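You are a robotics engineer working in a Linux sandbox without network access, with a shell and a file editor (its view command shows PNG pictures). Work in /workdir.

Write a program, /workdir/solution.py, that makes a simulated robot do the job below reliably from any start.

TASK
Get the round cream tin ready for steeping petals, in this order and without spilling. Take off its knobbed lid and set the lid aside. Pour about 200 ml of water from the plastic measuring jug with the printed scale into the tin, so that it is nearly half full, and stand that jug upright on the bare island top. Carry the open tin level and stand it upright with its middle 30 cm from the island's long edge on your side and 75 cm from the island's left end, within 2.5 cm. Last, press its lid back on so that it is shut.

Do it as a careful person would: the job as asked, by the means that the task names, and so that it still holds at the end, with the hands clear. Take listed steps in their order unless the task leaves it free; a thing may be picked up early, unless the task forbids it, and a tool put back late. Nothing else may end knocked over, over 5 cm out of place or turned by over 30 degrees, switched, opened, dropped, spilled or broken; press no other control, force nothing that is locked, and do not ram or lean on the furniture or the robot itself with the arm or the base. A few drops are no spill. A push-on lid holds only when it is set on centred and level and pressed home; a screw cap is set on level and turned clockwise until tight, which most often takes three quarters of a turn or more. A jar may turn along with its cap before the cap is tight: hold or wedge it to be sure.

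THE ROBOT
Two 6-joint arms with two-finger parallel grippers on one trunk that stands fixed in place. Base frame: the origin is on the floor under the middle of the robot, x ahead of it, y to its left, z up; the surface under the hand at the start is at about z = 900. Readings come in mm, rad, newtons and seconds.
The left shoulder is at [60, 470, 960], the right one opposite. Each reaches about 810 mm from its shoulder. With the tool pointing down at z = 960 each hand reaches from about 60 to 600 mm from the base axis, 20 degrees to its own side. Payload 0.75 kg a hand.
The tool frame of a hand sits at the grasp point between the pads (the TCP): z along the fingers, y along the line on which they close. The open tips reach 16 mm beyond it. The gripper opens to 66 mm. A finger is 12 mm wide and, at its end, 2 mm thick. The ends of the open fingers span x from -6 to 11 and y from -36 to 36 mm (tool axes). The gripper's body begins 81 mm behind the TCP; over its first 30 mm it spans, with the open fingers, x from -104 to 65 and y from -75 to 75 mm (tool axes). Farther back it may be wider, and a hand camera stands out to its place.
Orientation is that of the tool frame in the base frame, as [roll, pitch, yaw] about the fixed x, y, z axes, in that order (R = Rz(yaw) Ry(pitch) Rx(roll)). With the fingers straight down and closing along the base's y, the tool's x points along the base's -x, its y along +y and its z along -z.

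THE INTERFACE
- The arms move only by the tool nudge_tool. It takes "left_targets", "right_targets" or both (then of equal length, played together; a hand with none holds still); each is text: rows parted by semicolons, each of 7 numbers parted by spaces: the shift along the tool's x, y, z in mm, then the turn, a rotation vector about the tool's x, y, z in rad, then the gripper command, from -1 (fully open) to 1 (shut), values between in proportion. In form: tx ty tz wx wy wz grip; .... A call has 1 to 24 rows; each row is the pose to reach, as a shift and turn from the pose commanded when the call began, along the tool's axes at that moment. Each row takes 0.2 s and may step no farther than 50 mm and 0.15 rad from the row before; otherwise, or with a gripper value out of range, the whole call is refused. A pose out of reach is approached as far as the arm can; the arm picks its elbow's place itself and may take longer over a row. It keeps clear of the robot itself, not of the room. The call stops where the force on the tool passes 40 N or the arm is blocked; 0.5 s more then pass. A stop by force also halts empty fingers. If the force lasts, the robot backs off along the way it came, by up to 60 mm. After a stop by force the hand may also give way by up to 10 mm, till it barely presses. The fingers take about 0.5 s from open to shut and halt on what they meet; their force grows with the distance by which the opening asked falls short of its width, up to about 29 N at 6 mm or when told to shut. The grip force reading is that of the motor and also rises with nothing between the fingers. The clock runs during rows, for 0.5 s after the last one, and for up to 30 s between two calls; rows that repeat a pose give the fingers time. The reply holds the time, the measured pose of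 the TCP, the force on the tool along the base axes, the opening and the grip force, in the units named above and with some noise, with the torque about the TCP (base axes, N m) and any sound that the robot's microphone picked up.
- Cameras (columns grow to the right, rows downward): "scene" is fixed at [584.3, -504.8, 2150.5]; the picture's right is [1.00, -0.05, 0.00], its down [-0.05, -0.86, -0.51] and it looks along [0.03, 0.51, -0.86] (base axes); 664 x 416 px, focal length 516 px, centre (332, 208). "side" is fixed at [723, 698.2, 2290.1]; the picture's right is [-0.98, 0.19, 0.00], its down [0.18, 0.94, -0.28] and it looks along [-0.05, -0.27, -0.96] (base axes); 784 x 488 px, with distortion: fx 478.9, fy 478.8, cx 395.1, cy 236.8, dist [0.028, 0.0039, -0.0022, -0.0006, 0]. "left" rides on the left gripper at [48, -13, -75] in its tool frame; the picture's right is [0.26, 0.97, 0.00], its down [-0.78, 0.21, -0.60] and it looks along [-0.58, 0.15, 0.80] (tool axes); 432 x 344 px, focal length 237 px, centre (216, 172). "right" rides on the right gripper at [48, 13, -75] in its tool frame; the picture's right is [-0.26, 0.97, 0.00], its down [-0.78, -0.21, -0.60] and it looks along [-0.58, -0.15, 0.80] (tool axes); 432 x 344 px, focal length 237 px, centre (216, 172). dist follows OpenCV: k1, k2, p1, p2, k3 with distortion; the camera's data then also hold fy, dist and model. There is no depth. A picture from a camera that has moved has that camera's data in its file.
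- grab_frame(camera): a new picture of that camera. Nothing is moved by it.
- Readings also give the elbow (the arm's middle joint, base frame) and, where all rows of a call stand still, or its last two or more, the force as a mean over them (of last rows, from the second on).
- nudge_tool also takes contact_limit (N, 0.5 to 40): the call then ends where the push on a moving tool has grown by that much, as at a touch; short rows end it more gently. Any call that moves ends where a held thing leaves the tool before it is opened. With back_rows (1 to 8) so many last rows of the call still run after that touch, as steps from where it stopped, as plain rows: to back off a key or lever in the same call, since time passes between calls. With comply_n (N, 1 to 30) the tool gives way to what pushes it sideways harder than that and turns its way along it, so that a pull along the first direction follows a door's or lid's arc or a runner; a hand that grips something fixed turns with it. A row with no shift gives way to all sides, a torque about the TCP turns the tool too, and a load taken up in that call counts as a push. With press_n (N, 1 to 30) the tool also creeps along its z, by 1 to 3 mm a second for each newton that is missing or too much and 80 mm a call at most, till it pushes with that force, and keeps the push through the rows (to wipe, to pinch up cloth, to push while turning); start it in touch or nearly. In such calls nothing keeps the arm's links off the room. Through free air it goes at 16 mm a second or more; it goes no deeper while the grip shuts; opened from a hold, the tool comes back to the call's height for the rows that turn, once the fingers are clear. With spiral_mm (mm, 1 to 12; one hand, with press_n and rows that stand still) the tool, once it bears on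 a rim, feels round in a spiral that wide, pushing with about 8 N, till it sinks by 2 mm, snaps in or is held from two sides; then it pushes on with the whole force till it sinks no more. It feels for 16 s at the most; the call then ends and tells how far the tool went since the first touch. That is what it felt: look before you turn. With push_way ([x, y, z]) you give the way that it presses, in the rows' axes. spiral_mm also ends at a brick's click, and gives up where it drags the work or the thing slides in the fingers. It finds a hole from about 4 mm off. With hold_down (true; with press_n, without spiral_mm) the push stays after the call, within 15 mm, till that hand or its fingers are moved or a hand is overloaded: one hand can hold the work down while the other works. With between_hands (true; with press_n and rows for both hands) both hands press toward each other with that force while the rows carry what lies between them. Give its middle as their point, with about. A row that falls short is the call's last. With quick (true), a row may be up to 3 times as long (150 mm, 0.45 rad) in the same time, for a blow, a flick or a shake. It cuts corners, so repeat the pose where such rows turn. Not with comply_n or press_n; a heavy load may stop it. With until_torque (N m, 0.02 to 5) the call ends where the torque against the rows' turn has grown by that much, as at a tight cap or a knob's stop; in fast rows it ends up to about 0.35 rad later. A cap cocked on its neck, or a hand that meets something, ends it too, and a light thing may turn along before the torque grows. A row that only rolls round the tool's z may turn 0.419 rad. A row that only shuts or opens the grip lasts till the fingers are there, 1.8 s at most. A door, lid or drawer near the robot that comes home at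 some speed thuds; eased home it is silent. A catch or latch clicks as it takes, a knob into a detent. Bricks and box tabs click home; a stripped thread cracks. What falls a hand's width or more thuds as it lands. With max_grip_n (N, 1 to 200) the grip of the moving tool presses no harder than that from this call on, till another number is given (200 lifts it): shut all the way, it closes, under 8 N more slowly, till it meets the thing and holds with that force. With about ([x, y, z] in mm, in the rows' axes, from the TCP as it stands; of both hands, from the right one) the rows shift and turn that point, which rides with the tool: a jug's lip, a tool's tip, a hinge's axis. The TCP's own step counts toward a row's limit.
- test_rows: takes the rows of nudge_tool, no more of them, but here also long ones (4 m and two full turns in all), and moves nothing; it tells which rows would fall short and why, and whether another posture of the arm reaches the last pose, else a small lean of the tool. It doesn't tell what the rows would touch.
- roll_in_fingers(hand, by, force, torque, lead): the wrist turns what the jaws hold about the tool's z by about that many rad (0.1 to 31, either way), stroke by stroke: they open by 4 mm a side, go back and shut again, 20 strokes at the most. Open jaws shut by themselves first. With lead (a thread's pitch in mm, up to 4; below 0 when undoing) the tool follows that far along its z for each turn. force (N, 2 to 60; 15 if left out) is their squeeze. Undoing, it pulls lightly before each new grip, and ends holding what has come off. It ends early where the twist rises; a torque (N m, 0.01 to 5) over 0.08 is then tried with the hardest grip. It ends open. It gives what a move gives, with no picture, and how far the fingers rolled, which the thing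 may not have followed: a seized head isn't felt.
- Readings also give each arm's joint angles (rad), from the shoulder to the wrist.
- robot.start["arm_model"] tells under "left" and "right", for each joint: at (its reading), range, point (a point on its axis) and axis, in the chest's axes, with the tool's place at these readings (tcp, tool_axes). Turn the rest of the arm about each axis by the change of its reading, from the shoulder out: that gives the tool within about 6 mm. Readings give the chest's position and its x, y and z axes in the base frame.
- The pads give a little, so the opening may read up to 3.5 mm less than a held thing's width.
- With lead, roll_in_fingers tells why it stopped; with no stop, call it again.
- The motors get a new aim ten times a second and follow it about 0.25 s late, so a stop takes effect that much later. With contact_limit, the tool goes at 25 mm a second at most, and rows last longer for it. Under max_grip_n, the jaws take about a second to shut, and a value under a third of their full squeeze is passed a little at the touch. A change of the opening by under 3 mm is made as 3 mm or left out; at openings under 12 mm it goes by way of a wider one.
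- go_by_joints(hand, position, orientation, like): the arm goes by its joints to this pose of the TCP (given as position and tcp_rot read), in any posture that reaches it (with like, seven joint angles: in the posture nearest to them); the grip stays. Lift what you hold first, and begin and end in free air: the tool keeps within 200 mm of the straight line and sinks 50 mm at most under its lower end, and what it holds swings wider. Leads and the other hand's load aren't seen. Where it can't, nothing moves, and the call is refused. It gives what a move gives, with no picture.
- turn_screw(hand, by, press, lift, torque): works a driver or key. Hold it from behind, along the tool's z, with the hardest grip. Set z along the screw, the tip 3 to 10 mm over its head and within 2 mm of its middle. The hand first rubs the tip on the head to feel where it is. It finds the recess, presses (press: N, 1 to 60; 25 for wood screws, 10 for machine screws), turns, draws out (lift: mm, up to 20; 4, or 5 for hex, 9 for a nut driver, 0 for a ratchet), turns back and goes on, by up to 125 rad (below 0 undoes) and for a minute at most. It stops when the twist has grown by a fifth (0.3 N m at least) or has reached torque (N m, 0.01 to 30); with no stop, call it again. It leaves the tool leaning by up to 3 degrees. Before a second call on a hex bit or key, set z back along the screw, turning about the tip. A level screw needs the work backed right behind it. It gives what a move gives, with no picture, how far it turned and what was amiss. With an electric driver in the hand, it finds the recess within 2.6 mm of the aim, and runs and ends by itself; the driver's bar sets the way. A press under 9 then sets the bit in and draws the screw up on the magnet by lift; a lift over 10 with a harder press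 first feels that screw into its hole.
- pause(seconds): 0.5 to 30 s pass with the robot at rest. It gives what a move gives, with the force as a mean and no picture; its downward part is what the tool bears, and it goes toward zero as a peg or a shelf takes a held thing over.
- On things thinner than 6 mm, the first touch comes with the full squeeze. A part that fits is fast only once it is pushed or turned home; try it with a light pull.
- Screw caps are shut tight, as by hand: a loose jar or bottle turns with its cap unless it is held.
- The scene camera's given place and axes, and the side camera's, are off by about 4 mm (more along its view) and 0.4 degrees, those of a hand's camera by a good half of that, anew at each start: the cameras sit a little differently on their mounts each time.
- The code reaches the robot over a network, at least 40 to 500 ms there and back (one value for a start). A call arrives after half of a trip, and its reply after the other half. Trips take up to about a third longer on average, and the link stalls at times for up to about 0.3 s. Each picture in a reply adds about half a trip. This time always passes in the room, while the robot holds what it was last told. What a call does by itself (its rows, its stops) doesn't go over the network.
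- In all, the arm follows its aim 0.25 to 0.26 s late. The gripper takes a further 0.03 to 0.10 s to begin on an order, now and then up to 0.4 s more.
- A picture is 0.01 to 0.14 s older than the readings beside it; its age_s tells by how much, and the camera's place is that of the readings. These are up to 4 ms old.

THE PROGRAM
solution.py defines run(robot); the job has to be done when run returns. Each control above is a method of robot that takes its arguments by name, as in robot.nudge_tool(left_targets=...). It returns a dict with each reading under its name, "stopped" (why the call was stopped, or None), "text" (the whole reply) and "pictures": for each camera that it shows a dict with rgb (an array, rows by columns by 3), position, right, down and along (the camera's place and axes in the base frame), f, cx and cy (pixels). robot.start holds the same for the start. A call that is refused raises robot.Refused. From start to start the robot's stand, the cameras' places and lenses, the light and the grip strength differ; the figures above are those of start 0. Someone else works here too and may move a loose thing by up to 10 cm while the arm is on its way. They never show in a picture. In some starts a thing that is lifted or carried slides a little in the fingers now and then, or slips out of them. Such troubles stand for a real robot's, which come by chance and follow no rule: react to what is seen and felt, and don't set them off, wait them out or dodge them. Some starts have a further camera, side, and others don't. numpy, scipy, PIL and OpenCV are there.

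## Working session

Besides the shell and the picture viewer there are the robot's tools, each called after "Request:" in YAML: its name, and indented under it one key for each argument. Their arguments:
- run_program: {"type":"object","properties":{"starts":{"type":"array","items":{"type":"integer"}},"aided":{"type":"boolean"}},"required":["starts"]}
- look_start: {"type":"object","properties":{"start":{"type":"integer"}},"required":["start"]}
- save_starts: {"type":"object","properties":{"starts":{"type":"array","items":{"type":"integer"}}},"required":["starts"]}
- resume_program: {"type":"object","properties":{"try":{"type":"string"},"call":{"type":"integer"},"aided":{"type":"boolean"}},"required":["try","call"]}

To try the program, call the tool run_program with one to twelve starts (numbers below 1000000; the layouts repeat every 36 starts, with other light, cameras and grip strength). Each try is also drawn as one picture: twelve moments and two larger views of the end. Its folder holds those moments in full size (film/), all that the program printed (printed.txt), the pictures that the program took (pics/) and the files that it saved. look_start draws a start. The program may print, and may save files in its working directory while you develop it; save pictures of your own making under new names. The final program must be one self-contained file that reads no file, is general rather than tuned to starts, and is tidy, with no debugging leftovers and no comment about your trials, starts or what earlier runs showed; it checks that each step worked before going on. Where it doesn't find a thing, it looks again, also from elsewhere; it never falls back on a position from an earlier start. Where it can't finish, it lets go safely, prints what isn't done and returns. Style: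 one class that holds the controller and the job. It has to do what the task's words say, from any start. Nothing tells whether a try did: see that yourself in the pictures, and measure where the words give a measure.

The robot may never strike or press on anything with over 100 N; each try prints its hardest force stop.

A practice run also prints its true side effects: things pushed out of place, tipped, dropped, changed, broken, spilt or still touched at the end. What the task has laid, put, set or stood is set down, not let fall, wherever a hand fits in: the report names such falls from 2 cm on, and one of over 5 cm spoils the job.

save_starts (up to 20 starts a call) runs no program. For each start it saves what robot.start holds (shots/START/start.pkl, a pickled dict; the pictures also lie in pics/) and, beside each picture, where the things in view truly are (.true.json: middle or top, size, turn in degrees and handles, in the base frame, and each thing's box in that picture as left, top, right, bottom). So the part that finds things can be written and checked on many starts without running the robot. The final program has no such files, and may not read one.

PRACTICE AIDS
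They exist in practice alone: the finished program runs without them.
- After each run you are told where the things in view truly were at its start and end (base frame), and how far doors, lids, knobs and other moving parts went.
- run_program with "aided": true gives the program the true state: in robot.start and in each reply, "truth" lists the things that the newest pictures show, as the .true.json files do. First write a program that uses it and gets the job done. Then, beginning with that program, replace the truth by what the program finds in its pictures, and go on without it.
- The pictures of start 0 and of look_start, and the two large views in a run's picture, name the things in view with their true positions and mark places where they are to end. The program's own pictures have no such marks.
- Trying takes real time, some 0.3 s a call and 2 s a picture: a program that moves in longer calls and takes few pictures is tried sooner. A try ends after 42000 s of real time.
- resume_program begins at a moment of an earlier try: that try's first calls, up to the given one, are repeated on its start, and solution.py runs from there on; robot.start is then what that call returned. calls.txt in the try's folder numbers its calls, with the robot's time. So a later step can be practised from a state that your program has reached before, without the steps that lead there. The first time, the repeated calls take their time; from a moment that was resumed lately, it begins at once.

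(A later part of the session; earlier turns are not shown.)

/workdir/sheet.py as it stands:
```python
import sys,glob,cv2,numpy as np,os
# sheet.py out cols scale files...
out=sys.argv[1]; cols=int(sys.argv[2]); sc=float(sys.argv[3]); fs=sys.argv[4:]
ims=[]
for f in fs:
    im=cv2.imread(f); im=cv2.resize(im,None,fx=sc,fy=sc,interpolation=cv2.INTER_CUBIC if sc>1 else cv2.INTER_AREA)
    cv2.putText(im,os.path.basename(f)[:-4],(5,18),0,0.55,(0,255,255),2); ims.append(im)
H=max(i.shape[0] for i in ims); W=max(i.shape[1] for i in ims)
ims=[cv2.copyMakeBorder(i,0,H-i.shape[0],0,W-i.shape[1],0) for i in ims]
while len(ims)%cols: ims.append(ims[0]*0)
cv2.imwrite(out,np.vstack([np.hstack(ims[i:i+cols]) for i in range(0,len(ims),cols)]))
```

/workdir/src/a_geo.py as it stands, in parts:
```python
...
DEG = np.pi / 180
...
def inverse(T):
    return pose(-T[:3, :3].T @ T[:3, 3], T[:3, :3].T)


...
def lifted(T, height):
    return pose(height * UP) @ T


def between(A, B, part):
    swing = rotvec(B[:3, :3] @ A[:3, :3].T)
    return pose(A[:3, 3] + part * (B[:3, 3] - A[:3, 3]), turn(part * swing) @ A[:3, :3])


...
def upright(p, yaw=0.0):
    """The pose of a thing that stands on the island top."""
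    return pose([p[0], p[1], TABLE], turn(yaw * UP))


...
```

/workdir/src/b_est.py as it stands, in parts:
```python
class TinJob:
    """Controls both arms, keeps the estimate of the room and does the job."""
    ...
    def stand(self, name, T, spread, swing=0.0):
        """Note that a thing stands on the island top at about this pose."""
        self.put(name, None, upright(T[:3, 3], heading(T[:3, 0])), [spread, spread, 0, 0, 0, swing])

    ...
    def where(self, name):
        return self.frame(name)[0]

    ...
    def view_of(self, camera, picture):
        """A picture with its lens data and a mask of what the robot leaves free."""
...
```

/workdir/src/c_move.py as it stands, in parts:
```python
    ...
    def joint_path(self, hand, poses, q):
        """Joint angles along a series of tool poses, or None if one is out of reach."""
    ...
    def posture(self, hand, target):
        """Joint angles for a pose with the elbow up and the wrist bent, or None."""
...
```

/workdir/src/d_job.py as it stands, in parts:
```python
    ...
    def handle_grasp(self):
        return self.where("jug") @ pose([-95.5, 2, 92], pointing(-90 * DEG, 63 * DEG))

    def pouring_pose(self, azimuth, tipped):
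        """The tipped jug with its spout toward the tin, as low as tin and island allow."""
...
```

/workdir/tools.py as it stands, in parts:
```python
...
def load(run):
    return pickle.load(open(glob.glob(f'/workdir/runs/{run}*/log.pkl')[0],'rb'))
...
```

```bash
cd /workdir && sed -n '17,150p' runs/014_start0/printed.txt | cut -c1-190; ls runs/014_start0
```

```text
  #7 c18 fit left ok q=0.98 shown=0.65 tin [411.2  71.3 940. ] tilt 0.0 ERR [1.2 1.3 0. ] tilt 0
c19 left [ 402.3   83.1 1037.9] err [ 1.   0.6 -2.8] 0.4deg F [ 3.4 -2.1  7. ] w 50.0
c20 left [ 402.3   82.5 1038.1] err [ 0.9  0.1 -2.7] 0.2deg F [ 9.2 -9.3  0.3] w 50.0
c21 left [ 402.2   82.7 1037.7] err [ 0.8  0.2 -3. ] 0.3deg F [ 13.3 -14.6   3.4] w 50.0
c22 left [ 401.6   83.9 1037. ] err [ 0.2  1.5 -3.7] 0.5deg F [ 8.5 -8.  -0.5] w 50.0
  #8 c23 fit left ok q=0.98 shown=0.60 tin [411.3  71.2 940. ] tilt 0.0 ERR [1.3 1.2 0. ] tilt 0
c24 left [ 410.    69.7 1011.6] err [-1.3 -1.5  2.6] 0.7deg F [ 1.5 -1.   9.8] w 50.0
c25 fingers left 0 -> 20.1
  !! call 26 nudge_tool None ['heard: pop']
c26 left [ 410.5   68.7 1051.4] err [-0.2 -0.6 -5.1] 0.6deg F [ -0.4   0.8 -10. ] w 20.1
  #9 c27 fit left ok q=0.96 shown=0.42 lid [ 412.    69.1 1029.4] tilt 0.5 ERR [1.  1.1 0.4] tilt 1
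c29 left [ 369.8  307.3 1034.9] err [ 0.1 -0.3  1.3] 0.7deg F [12.3 -9.2  3.3] w 20.1
  #10 c30 fit left ok q=0.97 shown=0.42 lid [ 371.5  307.6 1012.1] tilt 0.7 ERR [-0.5  0.6  0.1] tilt 1
c31 left [370.4 307.5 955.8] err [ 0.7 -0.1  0.2] 0.4deg F [-0.2 -0.7  7. ] w 20.1
c32 left [370.5 305.5 944.1] err [ 0.8 -2.1  4.5] 0.7deg F [ 1.5  1.4 17.1] w 20.1
c33 fingers left 50 -> 50.0
c34 left [ 340.1  320.3 1014.2] err [-1.4 -0.8  2.1] 0.6deg F [  2.6  -1.2 -10.3] w 50.0
  #11 c35 fit left ok q=0.99 shown=0.72 lid [372.9 308.1 921. ] tilt 0.0 ERR [-2.1  1.1 -1. ] tilt 0
== pour call 34 t=70.0
c38 right [ 366.9  -22.2 1092.5] err [ 0.2  1.6 -8.7] 0.9deg F [17.8 20.4 11.1] w 66.0
  #12 c39 fit right ok q=0.96 shown=0.99 tin [413.1  73.4 940. ] tilt 0.0 ERR [2.1 4.4 0. ] tilt 0
c41 right [ 438.6 -297.7 1126.1] err [ 0.1 -1.  -1.3] 0.7deg F [21.6  0.2  6.2] w 66.0
  #13 c42 fit right ok q=0.85 shown=0.99 jug [ 411.7 -163.2  972.5] tilt 0.0 yaw 90 ERR [1.7 1.8 0.5] tilt 0
c44 right [ 300.8 -209.  1141.5] err [-2.1 -2.2  3.8] 0.4deg F [10.8  7.2  8.7] w 66.0
  #14 c45 fit right ok q=0.79 shown=0.94 jug [ 410.9 -163.1  972.5] tilt 0.0 yaw 90 ERR [0.9 1.9 0.5] tilt 0
c46 right [ 357.1 -243.8 1148.4] err [-0.7  0.1 -3.5] 0.6deg F [-12.1  -1.9  -9.5] w 66.0
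  #15 c47 fit right ok q=0.89 shown=0.88 jug [ 410.8 -163.3  972.5] tilt 0.0 yaw 90 ERR [0.8 1.7 0.5] tilt 0
  #16 c48 fit right ok q=0.89 shown=0.88 jug [ 410.8 -163.4  972.5] tilt 0.0 yaw 90 ERR [0.8 1.6 0.5] tilt 0
  JUG 321.0142642160996 (np.float64(42.75), np.float32(0.04731973))
c49 left [ 378.4  137.9 1101.8] err [1.  1.1 1.3] 0.2deg F [-12.9   9.3  -8.8] w 66.0
  #17 c50 fit left ok q=0.87 shown=0.99 tin [412.   70.1 940. ] tilt 0.0 ERR [1.  1.1 0. ] tilt 0
c52 right [ 341.6 -244.3 1029.1] err [-0.2 -0.2  3. ] 0.5deg F [ 4.7 12.   0.3] w 66.0
  #18 c53 fit right ok q=0.70 shown=0.27 jug [ 410.7 -163.6  972.5] tilt 0.0 yaw 90 ERR [0.7 1.4 0.5] tilt 0
c54 right [ 378.9 -243.8 1006.2] err [ 1.4  0.4 -1.7] 0.1deg F [-8.3 -7.  -0.3] w 26.9
  #19 c55 fit right ok q=0.70 shown=0.16 jug [ 410.7 -163.7  972.5] tilt 0.0 yaw 90 ERR [0.7 1.3 0.5] tilt 0
c56 right [ 409.8 -245.   990.2] err [ 1.2 -0.8 -1.7] 0.2deg F [-9.2 -8.2  1.1] w 26.9
c57 fingers right 0 -> 8.8
c58 right [ 408.6 -246.9 1027.5] err [-1.8 -1.8 -7.9] 1.9deg F [  0.6   1.2 -15.4] w 9.2
  #20 c59 fit side ok q=0.85 shown=0.79 jug [ 414.6 -162.5 1007.5] tilt 7.3 yaw 91 ERR [3.6 7.5 9.5] tilt 8
  #21 c60 fit scene ok q=0.87 shown=0.83 jug [ 413.8 -163.  1007.2] tilt 7.7 yaw 88 ERR [2.8 7.  9.2] tilt 8
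c62 right [ 580.5 -134.4 1001.1] err [-32.5 -44.3  -5.6] 11.4deg F [-15.   -5.3  -0.9] w 9.2
c63 right [ 543.2  -92.  1076.7] err [-31.1 -32.2  -8.4] 11.1deg F [-6.1 -9.6 -8.5] w 9.2
  #22 c64 fit left ok q=0.74 shown=0.67 jug [ 509.7  -61.  1006.4] tilt 40.9 yaw 134 ERR [-2.3  1.  -1.6] tilt 43
  #23 c65 fit side ok q=0.59 shown=0.85 jug [ 512.6  -61.6 1007.3] tilt 41.1 yaw 134 ERR [ 0.6  0.4 -0.7] tilt 43
  #24 c66 fit scene ok q=0.59 shown=0.46 jug [ 512.6  -61.1 1007.6] tilt 41.1 yaw 133 ERR [ 0.6  0.9 -0.4] tilt 43
c68 right [ 506.4  -46.8 1114.2] err [-19.7 -29.2   1. ] 12.7deg F [ -6.4 -14.5  -6.3] w 8.8
  #25 c69 fit left ok q=0.81 shown=0.98 tin [413.7  69.4 940. ] tilt 0.0 ERR [2.7 0.4 0. ] tilt 0
  #26 c69 fit left ok q=0.66 shown=0.52 jug [ 493.6  -35.4 1035.4] tilt 63.1 yaw 131 ERR [-0.4 -0.4  1.4] tilt 64
  POUR 63.825 [ 1.  11.8  4.9 63.1] spout [ 14.6 -26.3  91.9]
c70 right [ 510.8  -40.6 1112.1] err [-10.6 -27.7  -6.1] 12.6deg F [ -8.7 -14.7  -4.2] w 8.8
  #27 c71 fit left ok q=0.84 shown=0.98 tin [413.6  69.5 940. ] tilt 0.0 ERR [2.6 0.5 0. ] tilt 0
  #28 c71 fit left ok q=0.69 shown=0.47 jug [ 497.7  -34.7 1034.1] tilt 66.4 yaw 133 ERR [ 0.7 -1.7  3.1] tilt 64
  POUR 98.325 [ 1.  16.8  6.  66.4] spout [ 18.3 -29.4  84.9]
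c72 right [ 507.9  -30.  1118.1] err [ -7.  -25.9  -8.4] 13.2deg F [ -9.8 -16.   -3.8] w 8.8
  #29 c73 fit left ok q=0.81 shown=0.98 tin [413.6  69.4 940. ] tilt 0.0 ERR [2.6 0.4 0. ] tilt 0
  #30 c73 fit left ok q=0.77 shown=0.44 jug [ 495.6  -27.7 1040.4] tilt 70.6 yaw 135 ERR [ 0.6 -1.7  4.4] tilt 66
  POUR 136.275 [ 1.  22.2  6.3 70.6] spout [ 19.2 -25.1  83.9]
c74 right [ 496.9  -22.2 1134.5] err [-11.1 -25.3   1.3] 12.6deg F [ -6.9 -11.4  -8. ] w 8.5
  #31 c75 fit left ok q=0.85 shown=0.98 tin [413.5  69.4 940. ] tilt 0.0 ERR [2.5 0.4 0. ] tilt 0
  #32 c75 fit left ok q=0.66 shown=0.38 jug [ 490.8  -25.4 1055.5] tilt 75.5 yaw 133 ERR [-0.2 -1.4  4.5] tilt 71
  POUR 184.57500000000002 [ 1.  29.2  6.  75.5] spout [ 18.9 -25.8  91.2]
c76 right [ 491.4  -13.3 1132.4] err [-11.  -20.6  -5.1] 11.9deg F [ 4.5 10.6  1.4] w 8.5
  #33 c77 fit left ok q=0.85 shown=0.98 tin [413.5  69.4 940. ] tilt 0.0 ERR [2.5 0.4 0. ] tilt 0
  #34 c77 fit left ok q=0.67 shown=0.33 jug [ 487.2  -19.9 1052.6] tilt 77.5 yaw 140 ERR [ 0.2 -0.9  3.6] tilt 74
  POUR 219.07500000000002 [ 1.  34.2  6.7 77.5] spout [ 14.6 -23.7  85.2]
c78 right [ 516.7  -43.  1104.6] err [-10.8 -29.2  -6.8] 12.4deg F [ 8.5 14.5 -0.2] w 8.5
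  #35 c79 fit left ok q=0.82 shown=0.97 tin [413.5  69.4 940. ] tilt 0.0 ERR [2.5 0.4 0. ] tilt 0
  #36 c79 fit left ok q=0.73 shown=0.47 jug [ 501.   -35.1 1031.4] tilt 64.7 yaw 133 ERR [ 1.  -1.1  5.4] tilt 61
  POUR 225.97500000000002 [ 1.  35.2  6.7 64.6] spout [ 21.  -28.4  85.3]
c80 right [ 585.8 -129.3 1012.3] err [-24.4 -50.8  -3.8] 11.9deg F [3.2 1.7 5.1] w 8.8
c82 right [ 357.6 -243.2 1020.4] err [-57.8  -3.4  -0.6] 12.4deg F [ 8.6 12.3 -4.2] w 8.5
  #37 c83 fit side ok q=0.74 shown=0.80 jug [ 370.8 -165.6  996.7] tilt 4.0 yaw 79 ERR [-0.2  0.4  0.7] tilt 5
  #38 c84 fit scene ok q=0.91 shown=0.71 jug [ 371.3 -165.1  997.8] tilt 4.5 yaw 78 ERR [0.3 0.9 1.8] tilt 5
  #39 c85 fit left ok q=0.86 shown=0.97 tin [413.5  69.  940. ] tilt 0.0 ERR [ 2.5 -1.   0. ] tilt 0
  #40 c85 fit left NO q=0.48 shown=0.22 jug [ 371.3 -165.1  997.9] tilt 4.5 yaw 78 ERR [0.3 0.9 1.9] tilt 5
  POUR 229.425 [ 1.  35.8  6.6  3.3] spout [ -27.7 -146.3  164.3]
c86 right [ 359.2 -246.8  993.8] err [-56.2  -3.4  -9.8] 12.4deg F [ 2.6 13.1  1.4] w 8.5
c87 right [ 360.5 -245.   993. ] err [-54.9  -1.6   5.4] 11.7deg F [-4.6  8.3 15. ] w 8.5
c88 fingers right 27 -> 27.5
c89 right [ 247.4 -214.7 1036.4] err [-52.4  19.6   2.3] 12.2deg F [ 1.2 -2.3 -7.9] w 27.5
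c91 right [ 280.6 -247.5 1158.4] err [-61.1  14.8   8.3] 12.9deg F [8.7 6.  9.6] w 66.0
  #41 c92 fit right ok q=0.86 shown=0.93 jug [ 372.5 -167.6  972.5] tilt 0.0 yaw 81 ERR [ 1.5 -0.6  0.5] tilt 0
  #42 c93 fit right ok q=0.87 shown=0.93 jug [ 372.5 -167.4  972.5] tilt 0.0 yaw 81 ERR [ 1.5 -0.4  0.5] tilt 0
  JUG 110.5175683883343 (np.float64(16.25), np.float32(0.03928089))
c95 right [ 259.1 -376.7 1185.8] err [-60.6 -56.6   5.8] 26.1deg F [-3.8 -1.7 -7.4] w 66.0
== carry_tin call 95 t=201.5
c96 left [ 426.5  124.9 1033.5] err [-1.5  1.  -0.5] 0.5deg F [-9.3 12.1 -3.8] w 66.0
  #43 c97 fit left ok q=0.93 shown=0.54 tin [413.2  69.2 940. ] tilt 0.0 ERR [ 2.2 -0.8  0. ] tilt 0
c98 left [439.5 111.7 997.3] err [ 0.6  0.1 -0.4] 0.4deg F [ 1.6 -1.5  6.3] w 33.0
  #44 c99 fit left ok q=0.94 shown=0.34 tin [413.2  69.4 940. ] tilt 0.0 ERR [ 2.2 -0.6  0. ] tilt 0
c100 left [448.   99.6 966.9] err [-0.7 -1.1  0.9] 0.2deg F [-10.7  10.2   0.2] w 33.0
c101 fingers left 0 -> 5.1
c102 left [447.3  99.8 981.8] err [ -0.6   1.6 -12.5] 1.6deg F [ -1.7   1.9 -13.7] w 5.1
  #45 c103 fit left ok q=0.93 shown=0.21 tin [412.9  73.6 956.1] tilt 1.0 ERR [0.9 0.6 1.1] tilt 1
c105 left [575.7 241.1 985.5] err [-0.   1.5 -5.2] 0.9deg F [-18.9   7.1  -7.7] w 5.1
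  #46 c106 fit left ok q=0.94 shown=0.21 tin [552.4 204.6 958.4] tilt 0.9 ERR [-0.6  1.6  0.4] tilt 1
c107 left [576.  240.7 974.8] err [ 0.3  1.  -3.3] 0.5deg F [ 4.1 -2.5  3.6] w 5.1
c108 left [577.6 240.  966.8] err [1.9 0.3 4.8] 0.5deg F [10.5 -4.4 17.2] w 5.1
c109 fingers left 33 -> 33.0
c110 left [ 551.7  254.1 1028.8] err [ 1.9 -1.  -5.9] 0.6deg F [ 1.8 -1.2 -8. ] w 33.0
c111 left [ 488.7  244.6 1078.9] err [ 1.3 -0.9 -3.2] 0.1deg F [  0.7   0.  -10.1] w 66.0
  #47 c112 fit left ok q=0.86 shown=0.99 tin [556.2 202.3 940. ] tilt 0.0 ERR [1.2 0.3 0. ] tilt 0
== shut_tin call 111 t=230.9
c113 left [ 345.8  322.7 1015.4] err [ 0.5 -0.1  5.4] 1.0deg F [10.9 -7.9  3.9] w 66.0
  #48 c114 fit left ok q=0.98 shown=0.70 lid [373.5 308.2 921. ] tilt 0.0 ERR [-1.5  1.2 -1. ] tilt 0
c115 left [359.8 316.  975.7] err [-0.5  1.1  2. ] 0.3deg F [-0.7  1.8  6.2] w 50.0
  #49 c116 fit left ok q=0.97 shown=0.69 lid [373.5 308.3 921. ] tilt 0.0 ERR [-1.5  1.3 -1. ] tilt 0
c117 left [374.  306.6 944.1] err [ 0.5 -1.7  2.1] 0.5deg F [1.2 1.1 7.9] w 50.0
c118 fingers left 0 -> 19.4
c119 left [ 374.1  305.8 1058.1] err [ 0.1 -0.2  3.9] 0.7deg F [ 0.7 -0.1 -9.6] w 19.4
  #50 c120 fit left ok q=0.98 shown=0.43 lid [ 373.9  308.  1035.7] tilt 0.7 ERR [-1.1  1.  -0.3] tilt 1
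c121 left [ 555.1  200.5 1043.4] err [-0.6 -0.1 -0.3] 0.4deg F [-20.8  13.3 -10. ] w 19.4
c123 right [ 477.2   38.2 1064.5] err [ 11.8 -21.8  -9.3] 12.1deg F [ -8.6 -10.7  -1.8] w 66.0
  #51 c124 fit right ok q=0.78 shown=0.98 tin [556.1 202.5 940. ] tilt 0.0 ERR [1.1 0.5 0. ] tilt 0
  #52 c125 fit right ok q=0.96 shown=0.65 lid [ 555.3  201.1 1020.6] tilt 1.5 ERR [0.3 0.1 0.6] tilt 1
  #53 c126 fit left ok q=0.90 shown=0.43 lid [ 554.6  200.9 1020.5] tilt 1.1 ERR [-0.4 -0.1  0.5] tilt 1
c127 left [ 557.   200.8 1044.1] err [ 0.7 -0.2  0.4] 0.5deg F [-7.7  3.5 -1.6] w 19.4
  #54 c128 fit right ok q=0.80 shown=0.97 tin [555.7 201.8 940. ] tilt 0.0 ERR [ 0.7 -0.2  0. ] tilt 0
  #55 c129 fit right ok q=0.97 shown=0.62 lid [ 556.3  201.8 1020.8] tilt 0.2 ERR [ 0.3 -0.2  0.8] tilt 1
  #56 c130 fit left ok q=0.91 shown=0.43 lid [ 555.4  201.7 1020. ] tilt 0.1 ERR [-0.6 -0.3  0. ] tilt 1
c131 left [ 555.8  200.3 1034.8] err [-0.2 -0.1 -2.8] 0.4deg F [ 4.4 -3.6  7.4] w 19.4
== hover call 131 t=263.2
c132 left [ 567.1  197.2 1033.2] err [ 1.1  2.2 -1. ] 0.2deg F [-25.4  14.2 -11.8] w 19.4
c133 left [ 566.5  194.5 1022. ] err [ 0.6 -0.5 -2.2] 0.3deg F [ 25.6 -13.   10. ] w 19.4
c134 left [ 558.8  197.2 1015.5] err [ 1.7 -2.6 -7.7] 0.5deg F [ 28.6 -14.1   8.8] w 19.4
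c135 left [ 554.8  200.6 1012.9] err [ 1.4 -1.2 -3.8] 0.4deg F [ 21.7 -12.8   5.9] w 19.4
  !! call 136 nudge_tool None ['heard: snap']
c136 left [ 554.6  200.6 1011.6] err [ 1.3 -1.2  4. ] 0.8deg F [ 19.9 -11.5   8. ] w 19.4
c139 fingers left 50 -> 50.0
c140 left [ 555.2  199.4 1080.5] err [-0.7 -0.  -0.2] 0.3deg F [-18.5   9.8  -9.9] w 50.0
  #57 c141 fit right ok q=0.94 shown=0.90 tin [556.3 200.6 940. ] tilt 0.0 ERR [0.3 0.6 0. ] tilt 0
c142 left [ 319.6  321.7 1181.5] err [-0.1  1.8  1.4] 0.4deg F [13.  -6.3 10. ] w 50.0
c144 right [ 242.5 -293.9 1188.7] err [-77.1  26.2   8.7] 10.4deg F [8.2 7.5 8.9] w 66.0
offsets [-0.5 -0.2  0.2  1.5  0.6 -2.6] [-0.3 -0.4  0.6  1.5 -1.  -5.1] real 999
calls.txt
dev.pkl
film
film.png
o001.jpg
o002.jpg
o003.jpg
o004.jpg
o005.jpg
o006.jpg
o007.jpg
o008.jpg
o009.jpg
o010.jpg
o011.jpg
o012.jpg
o013.jpg
o014.jpg
o015.jpg
o016.jpg
o017.jpg
o018.jpg
o019.jpg
o020.jpg
o021.jpg
o022.jpg
o023.jpg
o024.jpg
o025.jpg
o026.jpg
o027.jpg
o028.jpg
o029.jpg
o030.jpg
o031.jpg
o032.jpg
o033.jpg
o034.jpg
o035.jpg
o036.jpg
o037.jpg
o038.jpg
o039.jpg
o040.jpg
o041.jpg
o042.jpg
o043.jpg
o044.jpg
o045.jpg
o046.jpg
o047.jpg
o048.jpg
o049.jpg
o050.jpg
o051.jpg
o052.jpg
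o053.jpg
o054.jpg
o055.jpg
o056.jpg
o057.jpg
pics
printed.txt
solution.py
top13.png
top15.png
```

View /workdir/runs/014_start0/film.png

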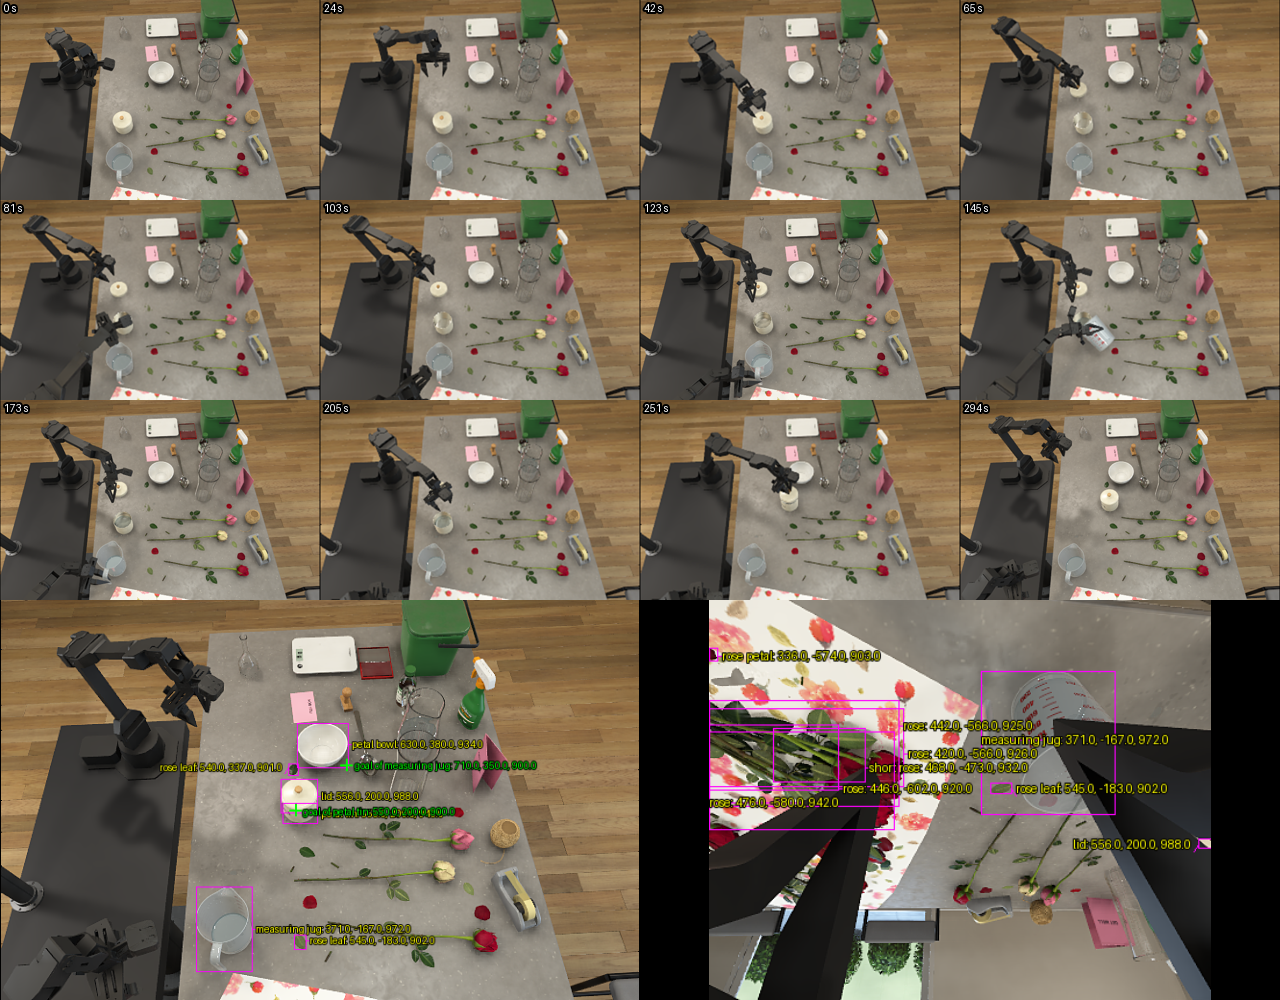

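```bash
cd /workdir && python3 - <<'E'
import pickle,numpy as np
np.set_printoptions(precision=2,suppress=True,linewidth=170)
d=pickle.load(open('runs/014_start0/dev.pkl','rb'))
for n in (58,61,62,63,80,81,82,137,138):
    name,kw,rep=d['log'][n-1]
    print(n,name,{k:(v if not isinstance(v,str) else f'{v.count(";")+1} rows, last '+v.split(';')[-1]) for k,v in kw.items()})
    print('   ',[l for l in rep['text'].split('\n') if not l.startswith(('left_','chest','right_wrist','right_grip','right_elbow'))], rep['stopped'])
for m in d['moves']:
    if m[0]=='right': print(np.degrees(m[1][-1]),np.degrees(m[6]-m[1][-1]),np.degrees(m[6]-m[5]))
print(d['start']['arm_model']['right']['range'])
E
tail -5 runs/014_start0/calls.txt
```

```text
58 nudge_tool {'right_targets': '11 rows, last  -51.5012 -1.8217 -26.4293 0.0044 -0.0175 0.0289 1.0000'}
    ['time_s: 123.1', 'right_position: [411.1, -244.8, 1033.7]', 'right_tcp_rot: [3.061, 1.105, 3.034]', 'right_force: [0.6, 1.2, -15.4]', 'right_width: 9.2', 'right_joint angles: [0.923, -0.124, 0.0, 2.187, -1.372, 0.831, 1.873]', "right joints allow a turn about the tool's z of: [1.047, -4.887]"] None
61 nudge_tool {'right_targets': '24 rows, last  -11.2021 128.4694 159.7036 -0.6860 0.1785 -0.3099 1.0000'}
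    ['time_s: 128.0', 'right_position: [528.8, -155.7, 1004.7]', 'right_tcp_rot: [3.023, 1.014, -2.728]', 'right_force: [-13.3, -9.9, -3.6]', 'right_width: 9.2', 'right_joint angles: [0.607, 0.222, 0.0, 1.796, -0.401, 0.117, 0.501]', "right hand out of reach, approached as far as the arm can: row 20 (row 20: the arm can't take that pose from this posture; short by 7.0 mm and 0.035 rad)", "right joints allow a turn about the tool's z of: [2.618, -3.665]"] None
62 nudge_tool {'right_targets': '11 rows, last  -22.1688 -4.5233 50.0272 -0.1865 0.0317 -0.0779 1.0000'}
    ['time_s: 130.8', 'right_position: [578.3, -130.6, 999.7]', 'right_tcp_rot: [2.944, 1.007, -2.588]', 'right_force: [-15.0, -5.3, -0.9]', 'right_width: 9.2', 'right_joint angles: [0.504, 0.41, 0.0, 1.525, 0.873, 0.312, -0.876]', "right joints allow a turn about the tool's z of: [3.84, -2.094]"] None
63 nudge_tool {'right_targets': '15 rows, last  -72.7259 65.8075 -47.7962 0.3645 -0.0347 -0.6031 1.0000'}
    ['time_s: 134.5', 'right_position: [544.6, -91.6, 1079.4]', 'right_tcp_rot: [-2.238, 0.786, -1.686]', 'right_force: [-6.1, -9.6, -8.5]', 'right_width: 9.2', 'right_joint angles: [0.771, 0.318, 0.0, 1.454, -0.901, 0.436, 0.358]', "right joints allow a turn about the tool's z of: [2.618, -3.316]"] None
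80 nudge_tool {'right_targets': '20 rows, last  129.2307 41.5361 83.3115 -0.6197 0.0845 0.8994 1.0000'}
    ['time_s: 165.8', 'right_position: [584.3, -127.1, 1010.3]', 'right_tcp_rot: [3.035, 0.948, -2.555]', 'right_force: [3.2, 1.7, 5.1]', 'right_width: 8.8', 'right_joint angles: [0.532, 0.422, 0.0, 1.428, 0.415, 0.377, -0.422]', "right joints allow a turn about the tool's z of: [3.491, -2.618]"] None
81 nudge_tool {'right_targets': '24 rows, last  119.2340 44.9947 -207.2905 0.7256 -0.1504 0.4979 1.0000'}
    ['time_s: 171.2', 'right_position: [372.8, -238.3, 1027.2]', 'right_tcp_rot: [3.023, 1.024, 2.829]', 'right_force: [9.4, 12.1, -3.9]', 'right_width: 8.5', 'right_joint angles: [1.066, -0.096, 0.0, 2.133, -1.176, 1.072, 1.911]', "right joints allow a turn about the tool's z of: [1.047, -4.887]"] None
82 nudge_tool {'right_targets': '5 rows, last  4.5729 -7.0383 -9.8824 0.0347 -0.0058 0.0285 1.0000'}
    ['time_s: 172.8', 'right_position: [360.4, -242.0, 1027.1]', 'right_tcp_rot: [3.004, 1.031, 2.77]', 'right_force: [8.6, 12.3, -4.2]', 'right_width: 8.5', 'right_joint angles: [1.107, -0.105, 0.0, 2.145, -1.166, 1.134, 1.962]', "right joints allow a turn about the tool's z of: [1.047, -4.887]"] None
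137 nudge_tool {'left_targets': '12 rows, last  0 0 0 0 0 0 1', 'press_n': 25, 'push_way': [0.4354901101455522, 0.012753884333310761, 0.9001031620874506]}
    ['time_s: 277.2', 'right_position: [476.3, 39.3, 1061.1]', 'right_tcp_rot: [2.637, 0.569, -2.92]', 'right_force: [-4.1, -4.7, 0.5]', 'right_mean force: [-4.26, -5.13, -0.07]', 'right_width: 66.0', 'right_joint angles: [0.852, 0.644, 0.0, 0.778, 0.138, 0.99, 0.445]', "left joints allow a turn about the tool's z of: [2.967, -2.967]"] None
138 go_by_joints {'hand': '1 rows, last left', 'position': [557.6, 197.1, 1011.1], 'orientation': [-3.128, 0.543, 2.686], 'like': [0.506, 0.38, 0.0, 1.306, -0.014, 0.913, 0.051]}
    ['time_s: 278.0', 'right_position: [476.5, 39.4, 1061.0]', 'right_tcp_rot: [2.637, 0.569, -2.92]', 'right_force: [-4.3, -5.2, 0.4]', 'right_width: 66.0', 'right_joint angles: [0.852, 0.644, 0.0, 0.778, 0.138, 0.99, 0.445]'] None
[47.2  25.3  51.49 23.15 84.1  30.72] [ 0.3   0.6   0.42 -0.57 -0.28 -0.12] [ 0.1   2.5   0.02 -0.27  0.07  0.13]
[  1.61  15.04  74.35  54.77 106.47  54.42] [-0.   -0.14  0.13 -0.57 -0.24  0.19] [ 0.2   1.96 -0.1  -0.27 -0.    0.39]
[ 46.55 -22.78 105.51   0.12  60.35  98.91] [-0.02 -0.59 -0.09  0.05  0.44  0.1 ] [-0.22  1.45 -0.26  0.15  0.58 -0.15]
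[ 20.84 -13.15  95.2   31.8   76.39  78.45] [ 0.25  0.15  0.43 -0.4  -0.3   0.16] [ 0.45 -0.35  1.03 -0.7  -0.65  0.44]
[ 65.58 -13.09 132.44 -77.2   57.92 114.24] [ 0.02 -0.48 -0.03  0.2  -0.11 -0.05] [-0.19  1.36 -0.25  0.32  0.21 -0.26]
[ 58.56  -7.84 131.34 -82.82  51.07 117.67] [-0.18  0.45 -0.13 -0.25 -0.07  0.3 ] [ 0.12  0.01  0.64 -0.06  0.2   0.07]
[ 53.18  -2.89 129.37 -88.26  46.37 121.3 ] [-0.18  0.37  0.   -0.32  0.04  0.29] [ 0.05  0.1   0.72 -0.22  0.29  0.18]
[ 52.88  -7.57 124.8  -79.38  47.57 108.73] [ 0.    0.46  0.5   0.77  0.04 -1.41] [-0.06  2.3   1.22  0.31 -0.43 -1.07]
[ 27.43  35.38  67.22  53.24  32.66 -53.78] [  1.45 -11.89  20.15  -3.23 -14.78   3.59] [  1.6  -12.    21.07  -3.26 -15.24   3.59]
[ 40.05  24.98  72.15 -14.4   18.69 -18.96] [  4.13  -6.76  11.16 -37.23   6.29  39.47] [  3.93  -4.74  10.93 -37.46   6.55  39.48]
[ 51.79  23.62  73.56 -67.97  27.18  15.84] [ 4.19 -2.14  2.93 -6.63 16.14  8.74] [ 4.19 -0.31  2.9  -7.06 15.48  8.95]
[ 52.79  23.91  72.99 -70.32  28.79  15.1 ] [ 3.41 -0.54  1.9  -6.45 15.22  8.1 ] [ 3.77 -0.85  3.02 -6.71 15.68  8.24]
[ 54.96  25.17  71.02 -75.29  32.95  15.51] [ 3.13  1.01 -0.43 -3.1  15.93  4.6 ] [ 3.33  0.5   0.89 -3.73 15.47  4.94]
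[ 56.77  26.06  70.03 -80.59  36.44  16.32] [ 3.33  0.52 -1.1  -1.12 15.87  1.95] [ 3.73  2.35  0.05 -1.95 15.62  2.5 ]
[ 57.88  26.22  69.82 -83.31  38.03  16.41] [ 3.32  1.39 -1.7   0.4  15.2   0.61] [ 3.87  3.22 -1.72 -0.63 15.86  1.35]
[ 52.81  25.56  71.51 -71.3   31.37  17.87] [ 3.11 -0.64  2.12 -5.59 14.64  6.82] [ 3.87  1.19  1.89 -6.05 15.5   7.76]
[ 29.74  36.07  62.48  37.32  34.85 -38.77] [  0.74 -11.89  19.34 -13.54 -13.25  14.59] [  1.7  -12.21  20.28 -14.2  -13.31  15.73]
[ 50.26  -6.41 122.73 -70.72  42.59 103.46] [13.17  0.39  0.17  3.91 22.38  8.96] [13.76  2.02  0.14  3.05 22.13  9.36]
[ 49.3   -5.39 124.16 -69.89  40.76 103.93] [12.4   0.98  0.74  4.81 20.43  9.86] [13.56  0.46  0.78  3.93 21.49 11.2 ]
[ 49.3   -3.69 125.78 -73.77  39.64 108.9 ] [12.52 -0.84  0.21  6.27 20.23  8.39] [13.88 -1.16  0.25  5.6  21.49  9.93]
[ 73.97 -11.03 124.05 -60.78  73.06 115.14] [10.32  8.85 -9.35  6.29 18.85  9.65] [11.11 10.64 -8.2   5.43 18.79 11.19]
[ 15.12 -15.01  99.09  39.43  81.21  77.03] [ 14.96 -14.9    9.83 -13.93 -13.03  24.27] [ 16.31 -12.91   9.87 -14.59 -11.77  26.01]
[ 30.37 -14.43  82.46  -1.69 101.37   5.05] [  1.54 -12.96   9.44  -7.19   4.92  24.86] [ 18.15 -13.28  10.39  -7.86   5.06  26.8 ]
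[47.44 44.65 28.79 18.68 67.77 14.72] [  1.15  -8.04  16.02 -10.89 -10.87  10.89] [  2.15  -8.56  17.16 -11.55  -9.81  13.04]
[ 30.34 -14.28  82.47  -1.49 100.97   4.99] [20.37 -7.2   4.62 -8.42  3.82 27.62] [21.72 -5.42  4.86 -9.3   4.17 29.96]
[[-3.05433, 3.05433], [-1.81514, 1.22173], [0.0, 0.0], [0.03491, 3.10669], [-3.05433, 3.05433], [-1.8326, 2.19911], [-3.05433, 3.05433]]
140 283.0 s nudge_tool
141 283.1 s grab_frame
142 287.0 s nudge_tool
143 292.3 s nudge_tool
144 293.9 s nudge_tool
```

```bash
cd /workdir && ls -l --time-style=full-iso runs/014_start0/o0*.jpg | awk '{print $7,$9}' | sed 's/runs.014_start0.//' | cut -c1-8,19- | paste - - - - - - | head -12; python3 sheet.py v/s.png 6 0.7 runs/014_start0/o0{13,15,18,19,20,21,22,23,24,25,26,28,30,32,34,36,37,38,43,44,45,51,52,57}.jpg
```

```text
08:38:10 o001.jpg	08:38:13 o002.jpg	08:38:17 o003.jpg	08:38:21 o004.jpg	08:38:26 o005.jpg	08:38:35 o006.jpg
08:38:43 o007.jpg	08:38:48 o008.jpg	08:38:56 o009.jpg	08:39:05 o010.jpg	08:39:18 o011.jpg	08:39:28 o012.jpg
08:39:36 o013.jpg	08:39:42 o014.jpg	08:39:46 o015.jpg	08:39:46 o016.jpg	08:39:51 o017.jpg	08:39:57 o018.jpg
08:39:59 o019.jpg	08:40:07 o020.jpg	08:40:07 o021.jpg	08:40:23 o022.jpg	08:40:24 o023.jpg	08:40:24 o024.jpg
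08:43:29 o025.jpg	08:43:29 o026.jpg	08:45:21 o027.jpg	08:45:21 o028.jpg	08:47:01 o029.jpg	08:47:01 o030.jpg
08:48:27 o031.jpg	08:48:27 o032.jpg	08:49:41 o033.jpg	08:49:41 o034.jpg	08:50:55 o035.jpg	08:50:55 o036.jpg
08:52:08 o037.jpg	08:52:10 o038.jpg	08:52:10 o039.jpg	08:52:11 o040.jpg	08:52:36 o041.jpg	08:52:37 o042.jpg
08:52:47 o043.jpg	08:52:50 o044.jpg	08:52:59 o045.jpg	08:53:10 o046.jpg	08:53:22 o047.jpg	08:53:27 o048.jpg
08:53:30 o049.jpg	08:53:39 o050.jpg	08:53:57 o051.jpg	08:53:58 o052.jpg	08:53:58 o053.jpg	08:54:00 o054.jpg
08:54:01 o055.jpg	08:54:01 o056.jpg	08:54:36 o057.jpg			
```

View /workdir/v/s.png

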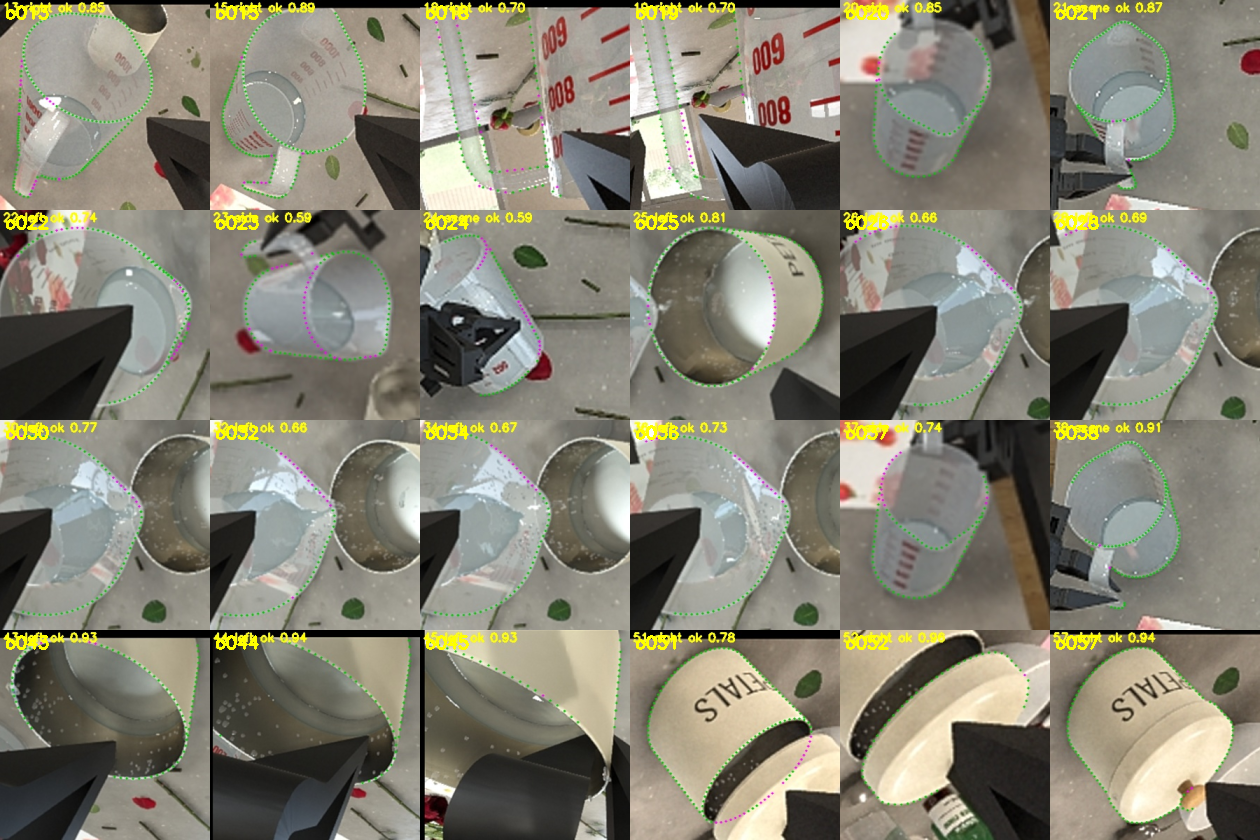

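```bash
cd /workdir && cat > ld.py <<'E'
import pickle,glob,sys,types,numpy as np
src=''.join(open('/workdir/src/'+f).read() for f in('a_geo.py','const.py','b_est.py','c_move.py','d_job.py','harness.py'))
exec(compile(src,'sol','exec'),globals())
class Fake:
    Refused=Exception
    def __init__(s,st): s.start=st
def dev(run,start=None):
    return pickle.load(open(glob.glob(f'/workdir/runs/{run}_start{"*" if start is None else start}/dev.pkl')[0],'rb'))
def at(d,name):
    j=TinJob(Fake(d['start'])); j.__dict__.update(pickle.loads(d['states'][name][1])); j.tops=d['tops']; j.open_view=d['open_view']; return j
def sight(d,k):
    n,call,kind,cam,names,b=[s for s in d['sights'] if s[0]==k][0]
    j=TinJob(Fake(d['start'])); j.__dict__.update(pickle.loads(b)); j.tops=d['tops']; j.open_view=d['open_view']
    rep=d['log'][call-1-d['first']][2]
    return j,j.view_of(cam,rep['pictures'][cam]),names,{t['name']:t for t in rep.get('truth') or []}
E
cat > t6.py <<'E'
from ld import *
d=dev('014'); j=at(d,'pour')
for tin,jug in [((410,70),(410,-150)),((410,-30),(410,-250)),((480,140),(410,-150)),((340,0),(410,-150)),((410,70),(480,-220)),((410,-30),(340,-320))]:
    j.stand('tin',upright(tin),0); j.stand('jug',upright(jug,90*DEG),0)
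    grip=inverse(j.handle_grasp())@j.where('jug')
    q0=j.posture('right',j.handle_grasp()); print(tin,jug,None if q0 is None else q0/DEG)
    if q0 is None: continue
    for az in range(60,140,15):
        a=lifted(j.where('jug'),30); b=j.pouring_pose(az*DEG,0)
        poses=[between(a,b,t)@inverse(grip) for t in np.linspace(0,1,6)]+[j.pouring_pose(az*DEG,t*DEG)@inverse(grip) for t in range(0,91,10)]
        p=j.joint_path('right',poses,q0)
        if p is None: print('  ',az,None); continue
        p=np.array(p)/DEG; print('  ',az,'min',p.min(0),'max',p.max(0))
print()
for m in d['moves']:
    if m[0]=='left': print(np.degrees(m[1][-1]).round(),m[2],np.degrees(m[5]-m[6]).round(2).tolist(),m[3],m[7])
E
python3 t6.py
```

```text
(410, 70) (410, -150) [ 52.9  -3.3 130.2 -86.7  45.3 116.3]
   60 None
   75 None
   90 None
   105 min [ 46.2  -6.9  48.2 -89.8  27.6  -1.5] max [ 71.5  40.4 127.3 -74.   83.5 107.3]
   120 min [ 36.1  -6.9  65.5 -92.7   5.6   6.5] max [ 68.4  30.4 127.3 -66.4  65.6 107.3]
   135 None
(410, -30) (410, -250) [ 36.3 -16.4 143.7 -97.9  32.1 117.8]
   60 None
   75 min [ 36.3 -20.5  50.  -90.3  31.9  -0.8] max [ 70.3  39.4 140.3 -65.9 112.3 115.7]
   90 min [ 36.3 -20.5  70.  -89.1  31.9   7.7] max [ 69.7  27.7 140.3 -73.2  96.6 108.4]
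   105 min [  32.2  -20.5   84.  -102.1   15.6   13.1] max [ 67.4  18.9 140.3 -78.4  79.7 110.5]
   120 None
   135 None
(480, 140) (410, -150) [ 52.9  -3.3 130.2 -86.7  45.3 116.3]
   60 None
   75 None
   90 None
   105 None
   120 None
   135 min [ 33.   -6.9  22.8 -85.   10.5 -26.9] max [ 60.6  53.9 127.3  23.7  46.1 107.3]
(340, 0) (410, -150) [ 52.9  -3.3 130.2 -86.7  45.3 116.3]
   60 None
   75 min [ 52.9  -8.7  44.3 -91.9  46.1  -3.8] max [ 81.4  42.5 129.9 -60.8 120.3 121. ]
   90 min [ 52.9 -13.8  66.5 -88.3  46.1   6.5] max [ 78.4  29.8 135.5 -69.6 105.4 111.6]
   105 min [ 46.7 -12.6  81.9 -91.5  27.9  12.1] max [ 77.1  20.3 134.  -76.3  89.1 107.4]
   120 min [  33.2   -7.5   93.1 -144.6    5.    16.7] max [ 73.9  12.7 128.4 -79.4  71.6 146.1]
   135 None
(410, 70) (480, -220) [ 32.8  -2.7 129.5 -99.9  29.3 117.6]
   60 None
   75 None
   90 None
   105 min [ 32.8  -6.2  48.2 -89.8  27.6  -1.5] max [ 71.5  40.4 126.6 -74.   83.5 104.5]
   120 min [ 32.8  -6.2  65.5 -92.9   5.6   6.5] max [ 68.4  30.4 126.6 -66.4  65.6 104.5]
   135 None
(410, -30) (340, -320) [ 28.7 -40.3 159.1 -87.   25.3 100.6]
   60 None
   75 min [ 28.7 -44.5  50.  -90.3  27.1  -0.8] max [ 70.3  39.4 154.5 -65.9 112.3 115.7]
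   90 min [ 28.7 -44.5  70.  -89.1  27.1   7.7] max [ 69.7  27.7 154.5 -69.6  96.6 108.4]
   105 min [  28.7  -44.5   84.  -102.2   15.6   13.1] max [ 67.4  18.9 154.5 -69.6  79.7 110.6]
   120 None
   135 None

[35. -2. 94. 27. 67. 19.] [0 0 1 1 0 0] [-0.14, -1.97, -0.01, 0.29, -0.25, -0.06] False None
[ 61.  11.  73. -12.  80.  61.] [1 1 0 0 1 1] [0.27, -0.27, -0.7, -0.49, 0.15, 0.38] False None
[ 21.  27.  61.  46. 100.  11.] [0 1 0 1 1 0] [-0.28, -0.16, -0.98, 0.68, 0.37, -0.3] False None
[ 29.  13.  49.  17. 108. 134.] [1 0 0 0 1 1] [0.16, -2.18, -0.98, 0.19, 0.45, 0.11] False None
[-21.   1.  66.  20. 114. 105.] [0 0 1 1 1 0] [-0.3, -2.03, 0.32, 0.42, 0.16, -0.14] False None
[49. 11. 76. -2. 67.  3.] [1 1 1 0 0 0] [0.18, -0.2, -0.2, -0.21, -0.25, 0.21] False None
[49. 14. 78. -2. 61.  3.] [-1  1  1 -1  0  1] [0.18, -0.26, -0.02, -0.1, -0.27, 0.38] False None
[49. 14. 78. -2. 61.  3.] [-1  0 -1 -1 -1  1] [0.18, -2.28, -0.02, -0.21, -0.15, 0.27] False None
[49. 14. 78. -2. 61.  3.] [-1  0 -1 -1  1 -1] [0.18, -2.28, -0.07, -0.21, 0.44, 0.27] False None
[49. 14. 78. -2. 61.  3.] [-1  0 -1 -1  1 -1] [0.18, -2.17, -0.3, -0.1, 0.32, 0.27] False None
[49. 18. 79. -2. 57.  3.] [-1  1  1  1  0 -1] [0.07, 0.06, 0.21, -0.08, -0.37, 0.04] False None
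[50. 17. 71. -1. 65.  3.] [-1  0  0 -1  1 -1] [0.07, -2.46, -1.03, -0.08, 0.32, 0.27] False lid
[ 28. -17. 117.  -1.  54.   3.] [0 0 1 1 0 0] [0.08, -1.78, -0.06, -0.3, -0.02, 0.37] False lid
[ 28. -12. 128.  -1.  38.   3.] [ 1  1  1  0  0 -1] [0.11, -0.05, 0.0, 0.15, -0.1, -0.03] False lid
[ 28. -11. 130.  -1.  35.   3.] [-1  1  1  1  0 -1] [-0.0, 0.41, 0.29, 0.1, -0.26, -0.03] True lid
[ 29. -23. 126.  -1.  50.   3.] [-1  0  0 -1  1 -1] [0.17, -1.5, -0.95, -0.53, 0.18, 0.37] False None
[35.  1. 91. 32. 62. 37.] [1 1 0 1 1 1] [0.37, -0.08, -0.75, 0.31, 0.05, 0.27] False None
[43. 12. 82.  1. 60. -5.] [1 1 0 0 0 0] [0.18, -0.1, -0.81, -0.2, -0.3, -0.12] False None
[43. 17. 83.  2. 55. -5.] [-1  1  1  1  0  0] [0.13, -0.18, 0.04, 0.19, -0.1, -0.25] False None
[43. 21. 83.  2. 51. -5.] [ 1  1  0 -1  0  0] [0.13, -0.18, -0.55, 0.07, -0.44, -0.19] False None
[43. 20. 79.  2. 55. -5.] [-1  0  0  0  1  1] [0.08, -2.76, -1.31, 0.1, 0.2, 0.61] False tin
[24. 26. 70.  1. 59. -5.] [0 1 0 0 1 1] [-0.07, -0.71, -0.9, 0.13, -0.11, 0.53] False tin
[24. 26. 72.  1. 57. -5.] [-1 -1  1  1  0  0] [0.05, -0.89, 0.04, 0.29, -0.38, 0.44] False tin
[24. 27. 74.  1. 54. -5.] [-1  1  1 -1  0  1] [0.05, -0.21, 0.61, 0.18, -0.57, 0.31] True tin
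[23. 19. 73.  1. 63. -5.] [ 0  0  0 -1  1 -1] [-0.08, -2.73, -0.83, 0.12, 0.3, -0.09] False None
[25. 16. 66.  7. 84.  2.] [1 0 0 1 1 1] [0.19, -2.45, -1.11, 0.29, 0.62, 0.15] False None
[ 28. -21. 125.  -2.  51.   3.] [1 0 1 0 0 1] [0.35, -1.59, 0.23, -0.45, -0.19, 0.41] False None
[ 28. -16. 127.  -2.  43.   3.] [-1  1  1 -1  0 -1] [0.24, -0.0, 0.12, -0.05, -0.62, 0.3] False None
[ 28. -10. 128.  -2.  36.   3.] [-1  1  1  1  0 -1] [0.06, -0.09, 0.28, 0.11, -0.39, -0.1] False None
[ 28. -17. 112.  -1.  58.   3.] [-1  0  0  0  1  1] [0.06, -1.66, -0.87, -0.24, 0.43, 0.34] False lid
[29. 25. 62. -1. 67.  3.] [ 1  1  0 -1  1  0] [0.13, -0.29, -0.73, 0.16, -0.05, -0.13] False lid
[29. 25. 62. -0. 68.  2.] [ 0 -1  0  1 -1  0] [-0.04, -0.47, -0.83, 0.13, -0.05, -0.11] False lid
[29. 25. 63. -0. 66.  3.] [-1 -1  1 -1  0 -1] [-0.04, -0.47, -0.11, -0.04, -0.23, 0.0] False lid
[29. 34. 46. -1. 81.  3.] [-1  1  0  0  1  1] [0.07, -0.08, -1.38, -0.25, 0.6, 0.35] False lid
[29. 34. 49. -1. 79.  3.] [ 1  0  1 -1  0 -1] [0.17, -2.19, 0.16, -0.02, -0.29, -0.05] True lid
[29. 31. 54. -1. 76.  3.] [-1  0  1  1  0  0] [0.12, -2.98, 0.5, 0.22, -0.24, 0.07] True lid
[29. 24. 68. -0. 62.  3.] [ 0  0  1 -1  0  0] [-0.06, -2.56, 0.45, -0.06, -0.38, 0.32] True lid
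[29. 24. 69. -0. 60.  3.] [-1  0  1  0  0  1] [-0.23, -1.76, 0.4, 0.04, -0.14, 0.12] True lid
[29. 22. 61. -1. 66.  3.] [-1  1  0 -1  1 -1] [0.0, -0.14, -1.08, 0.11, 0.19, 0.0] False None
[ 31. -14.  83.  -1. 100.   3.] [1 0 1 0 1 0] [0.39, -1.68, 0.12, -0.05, 0.23, 0.33] False None
```

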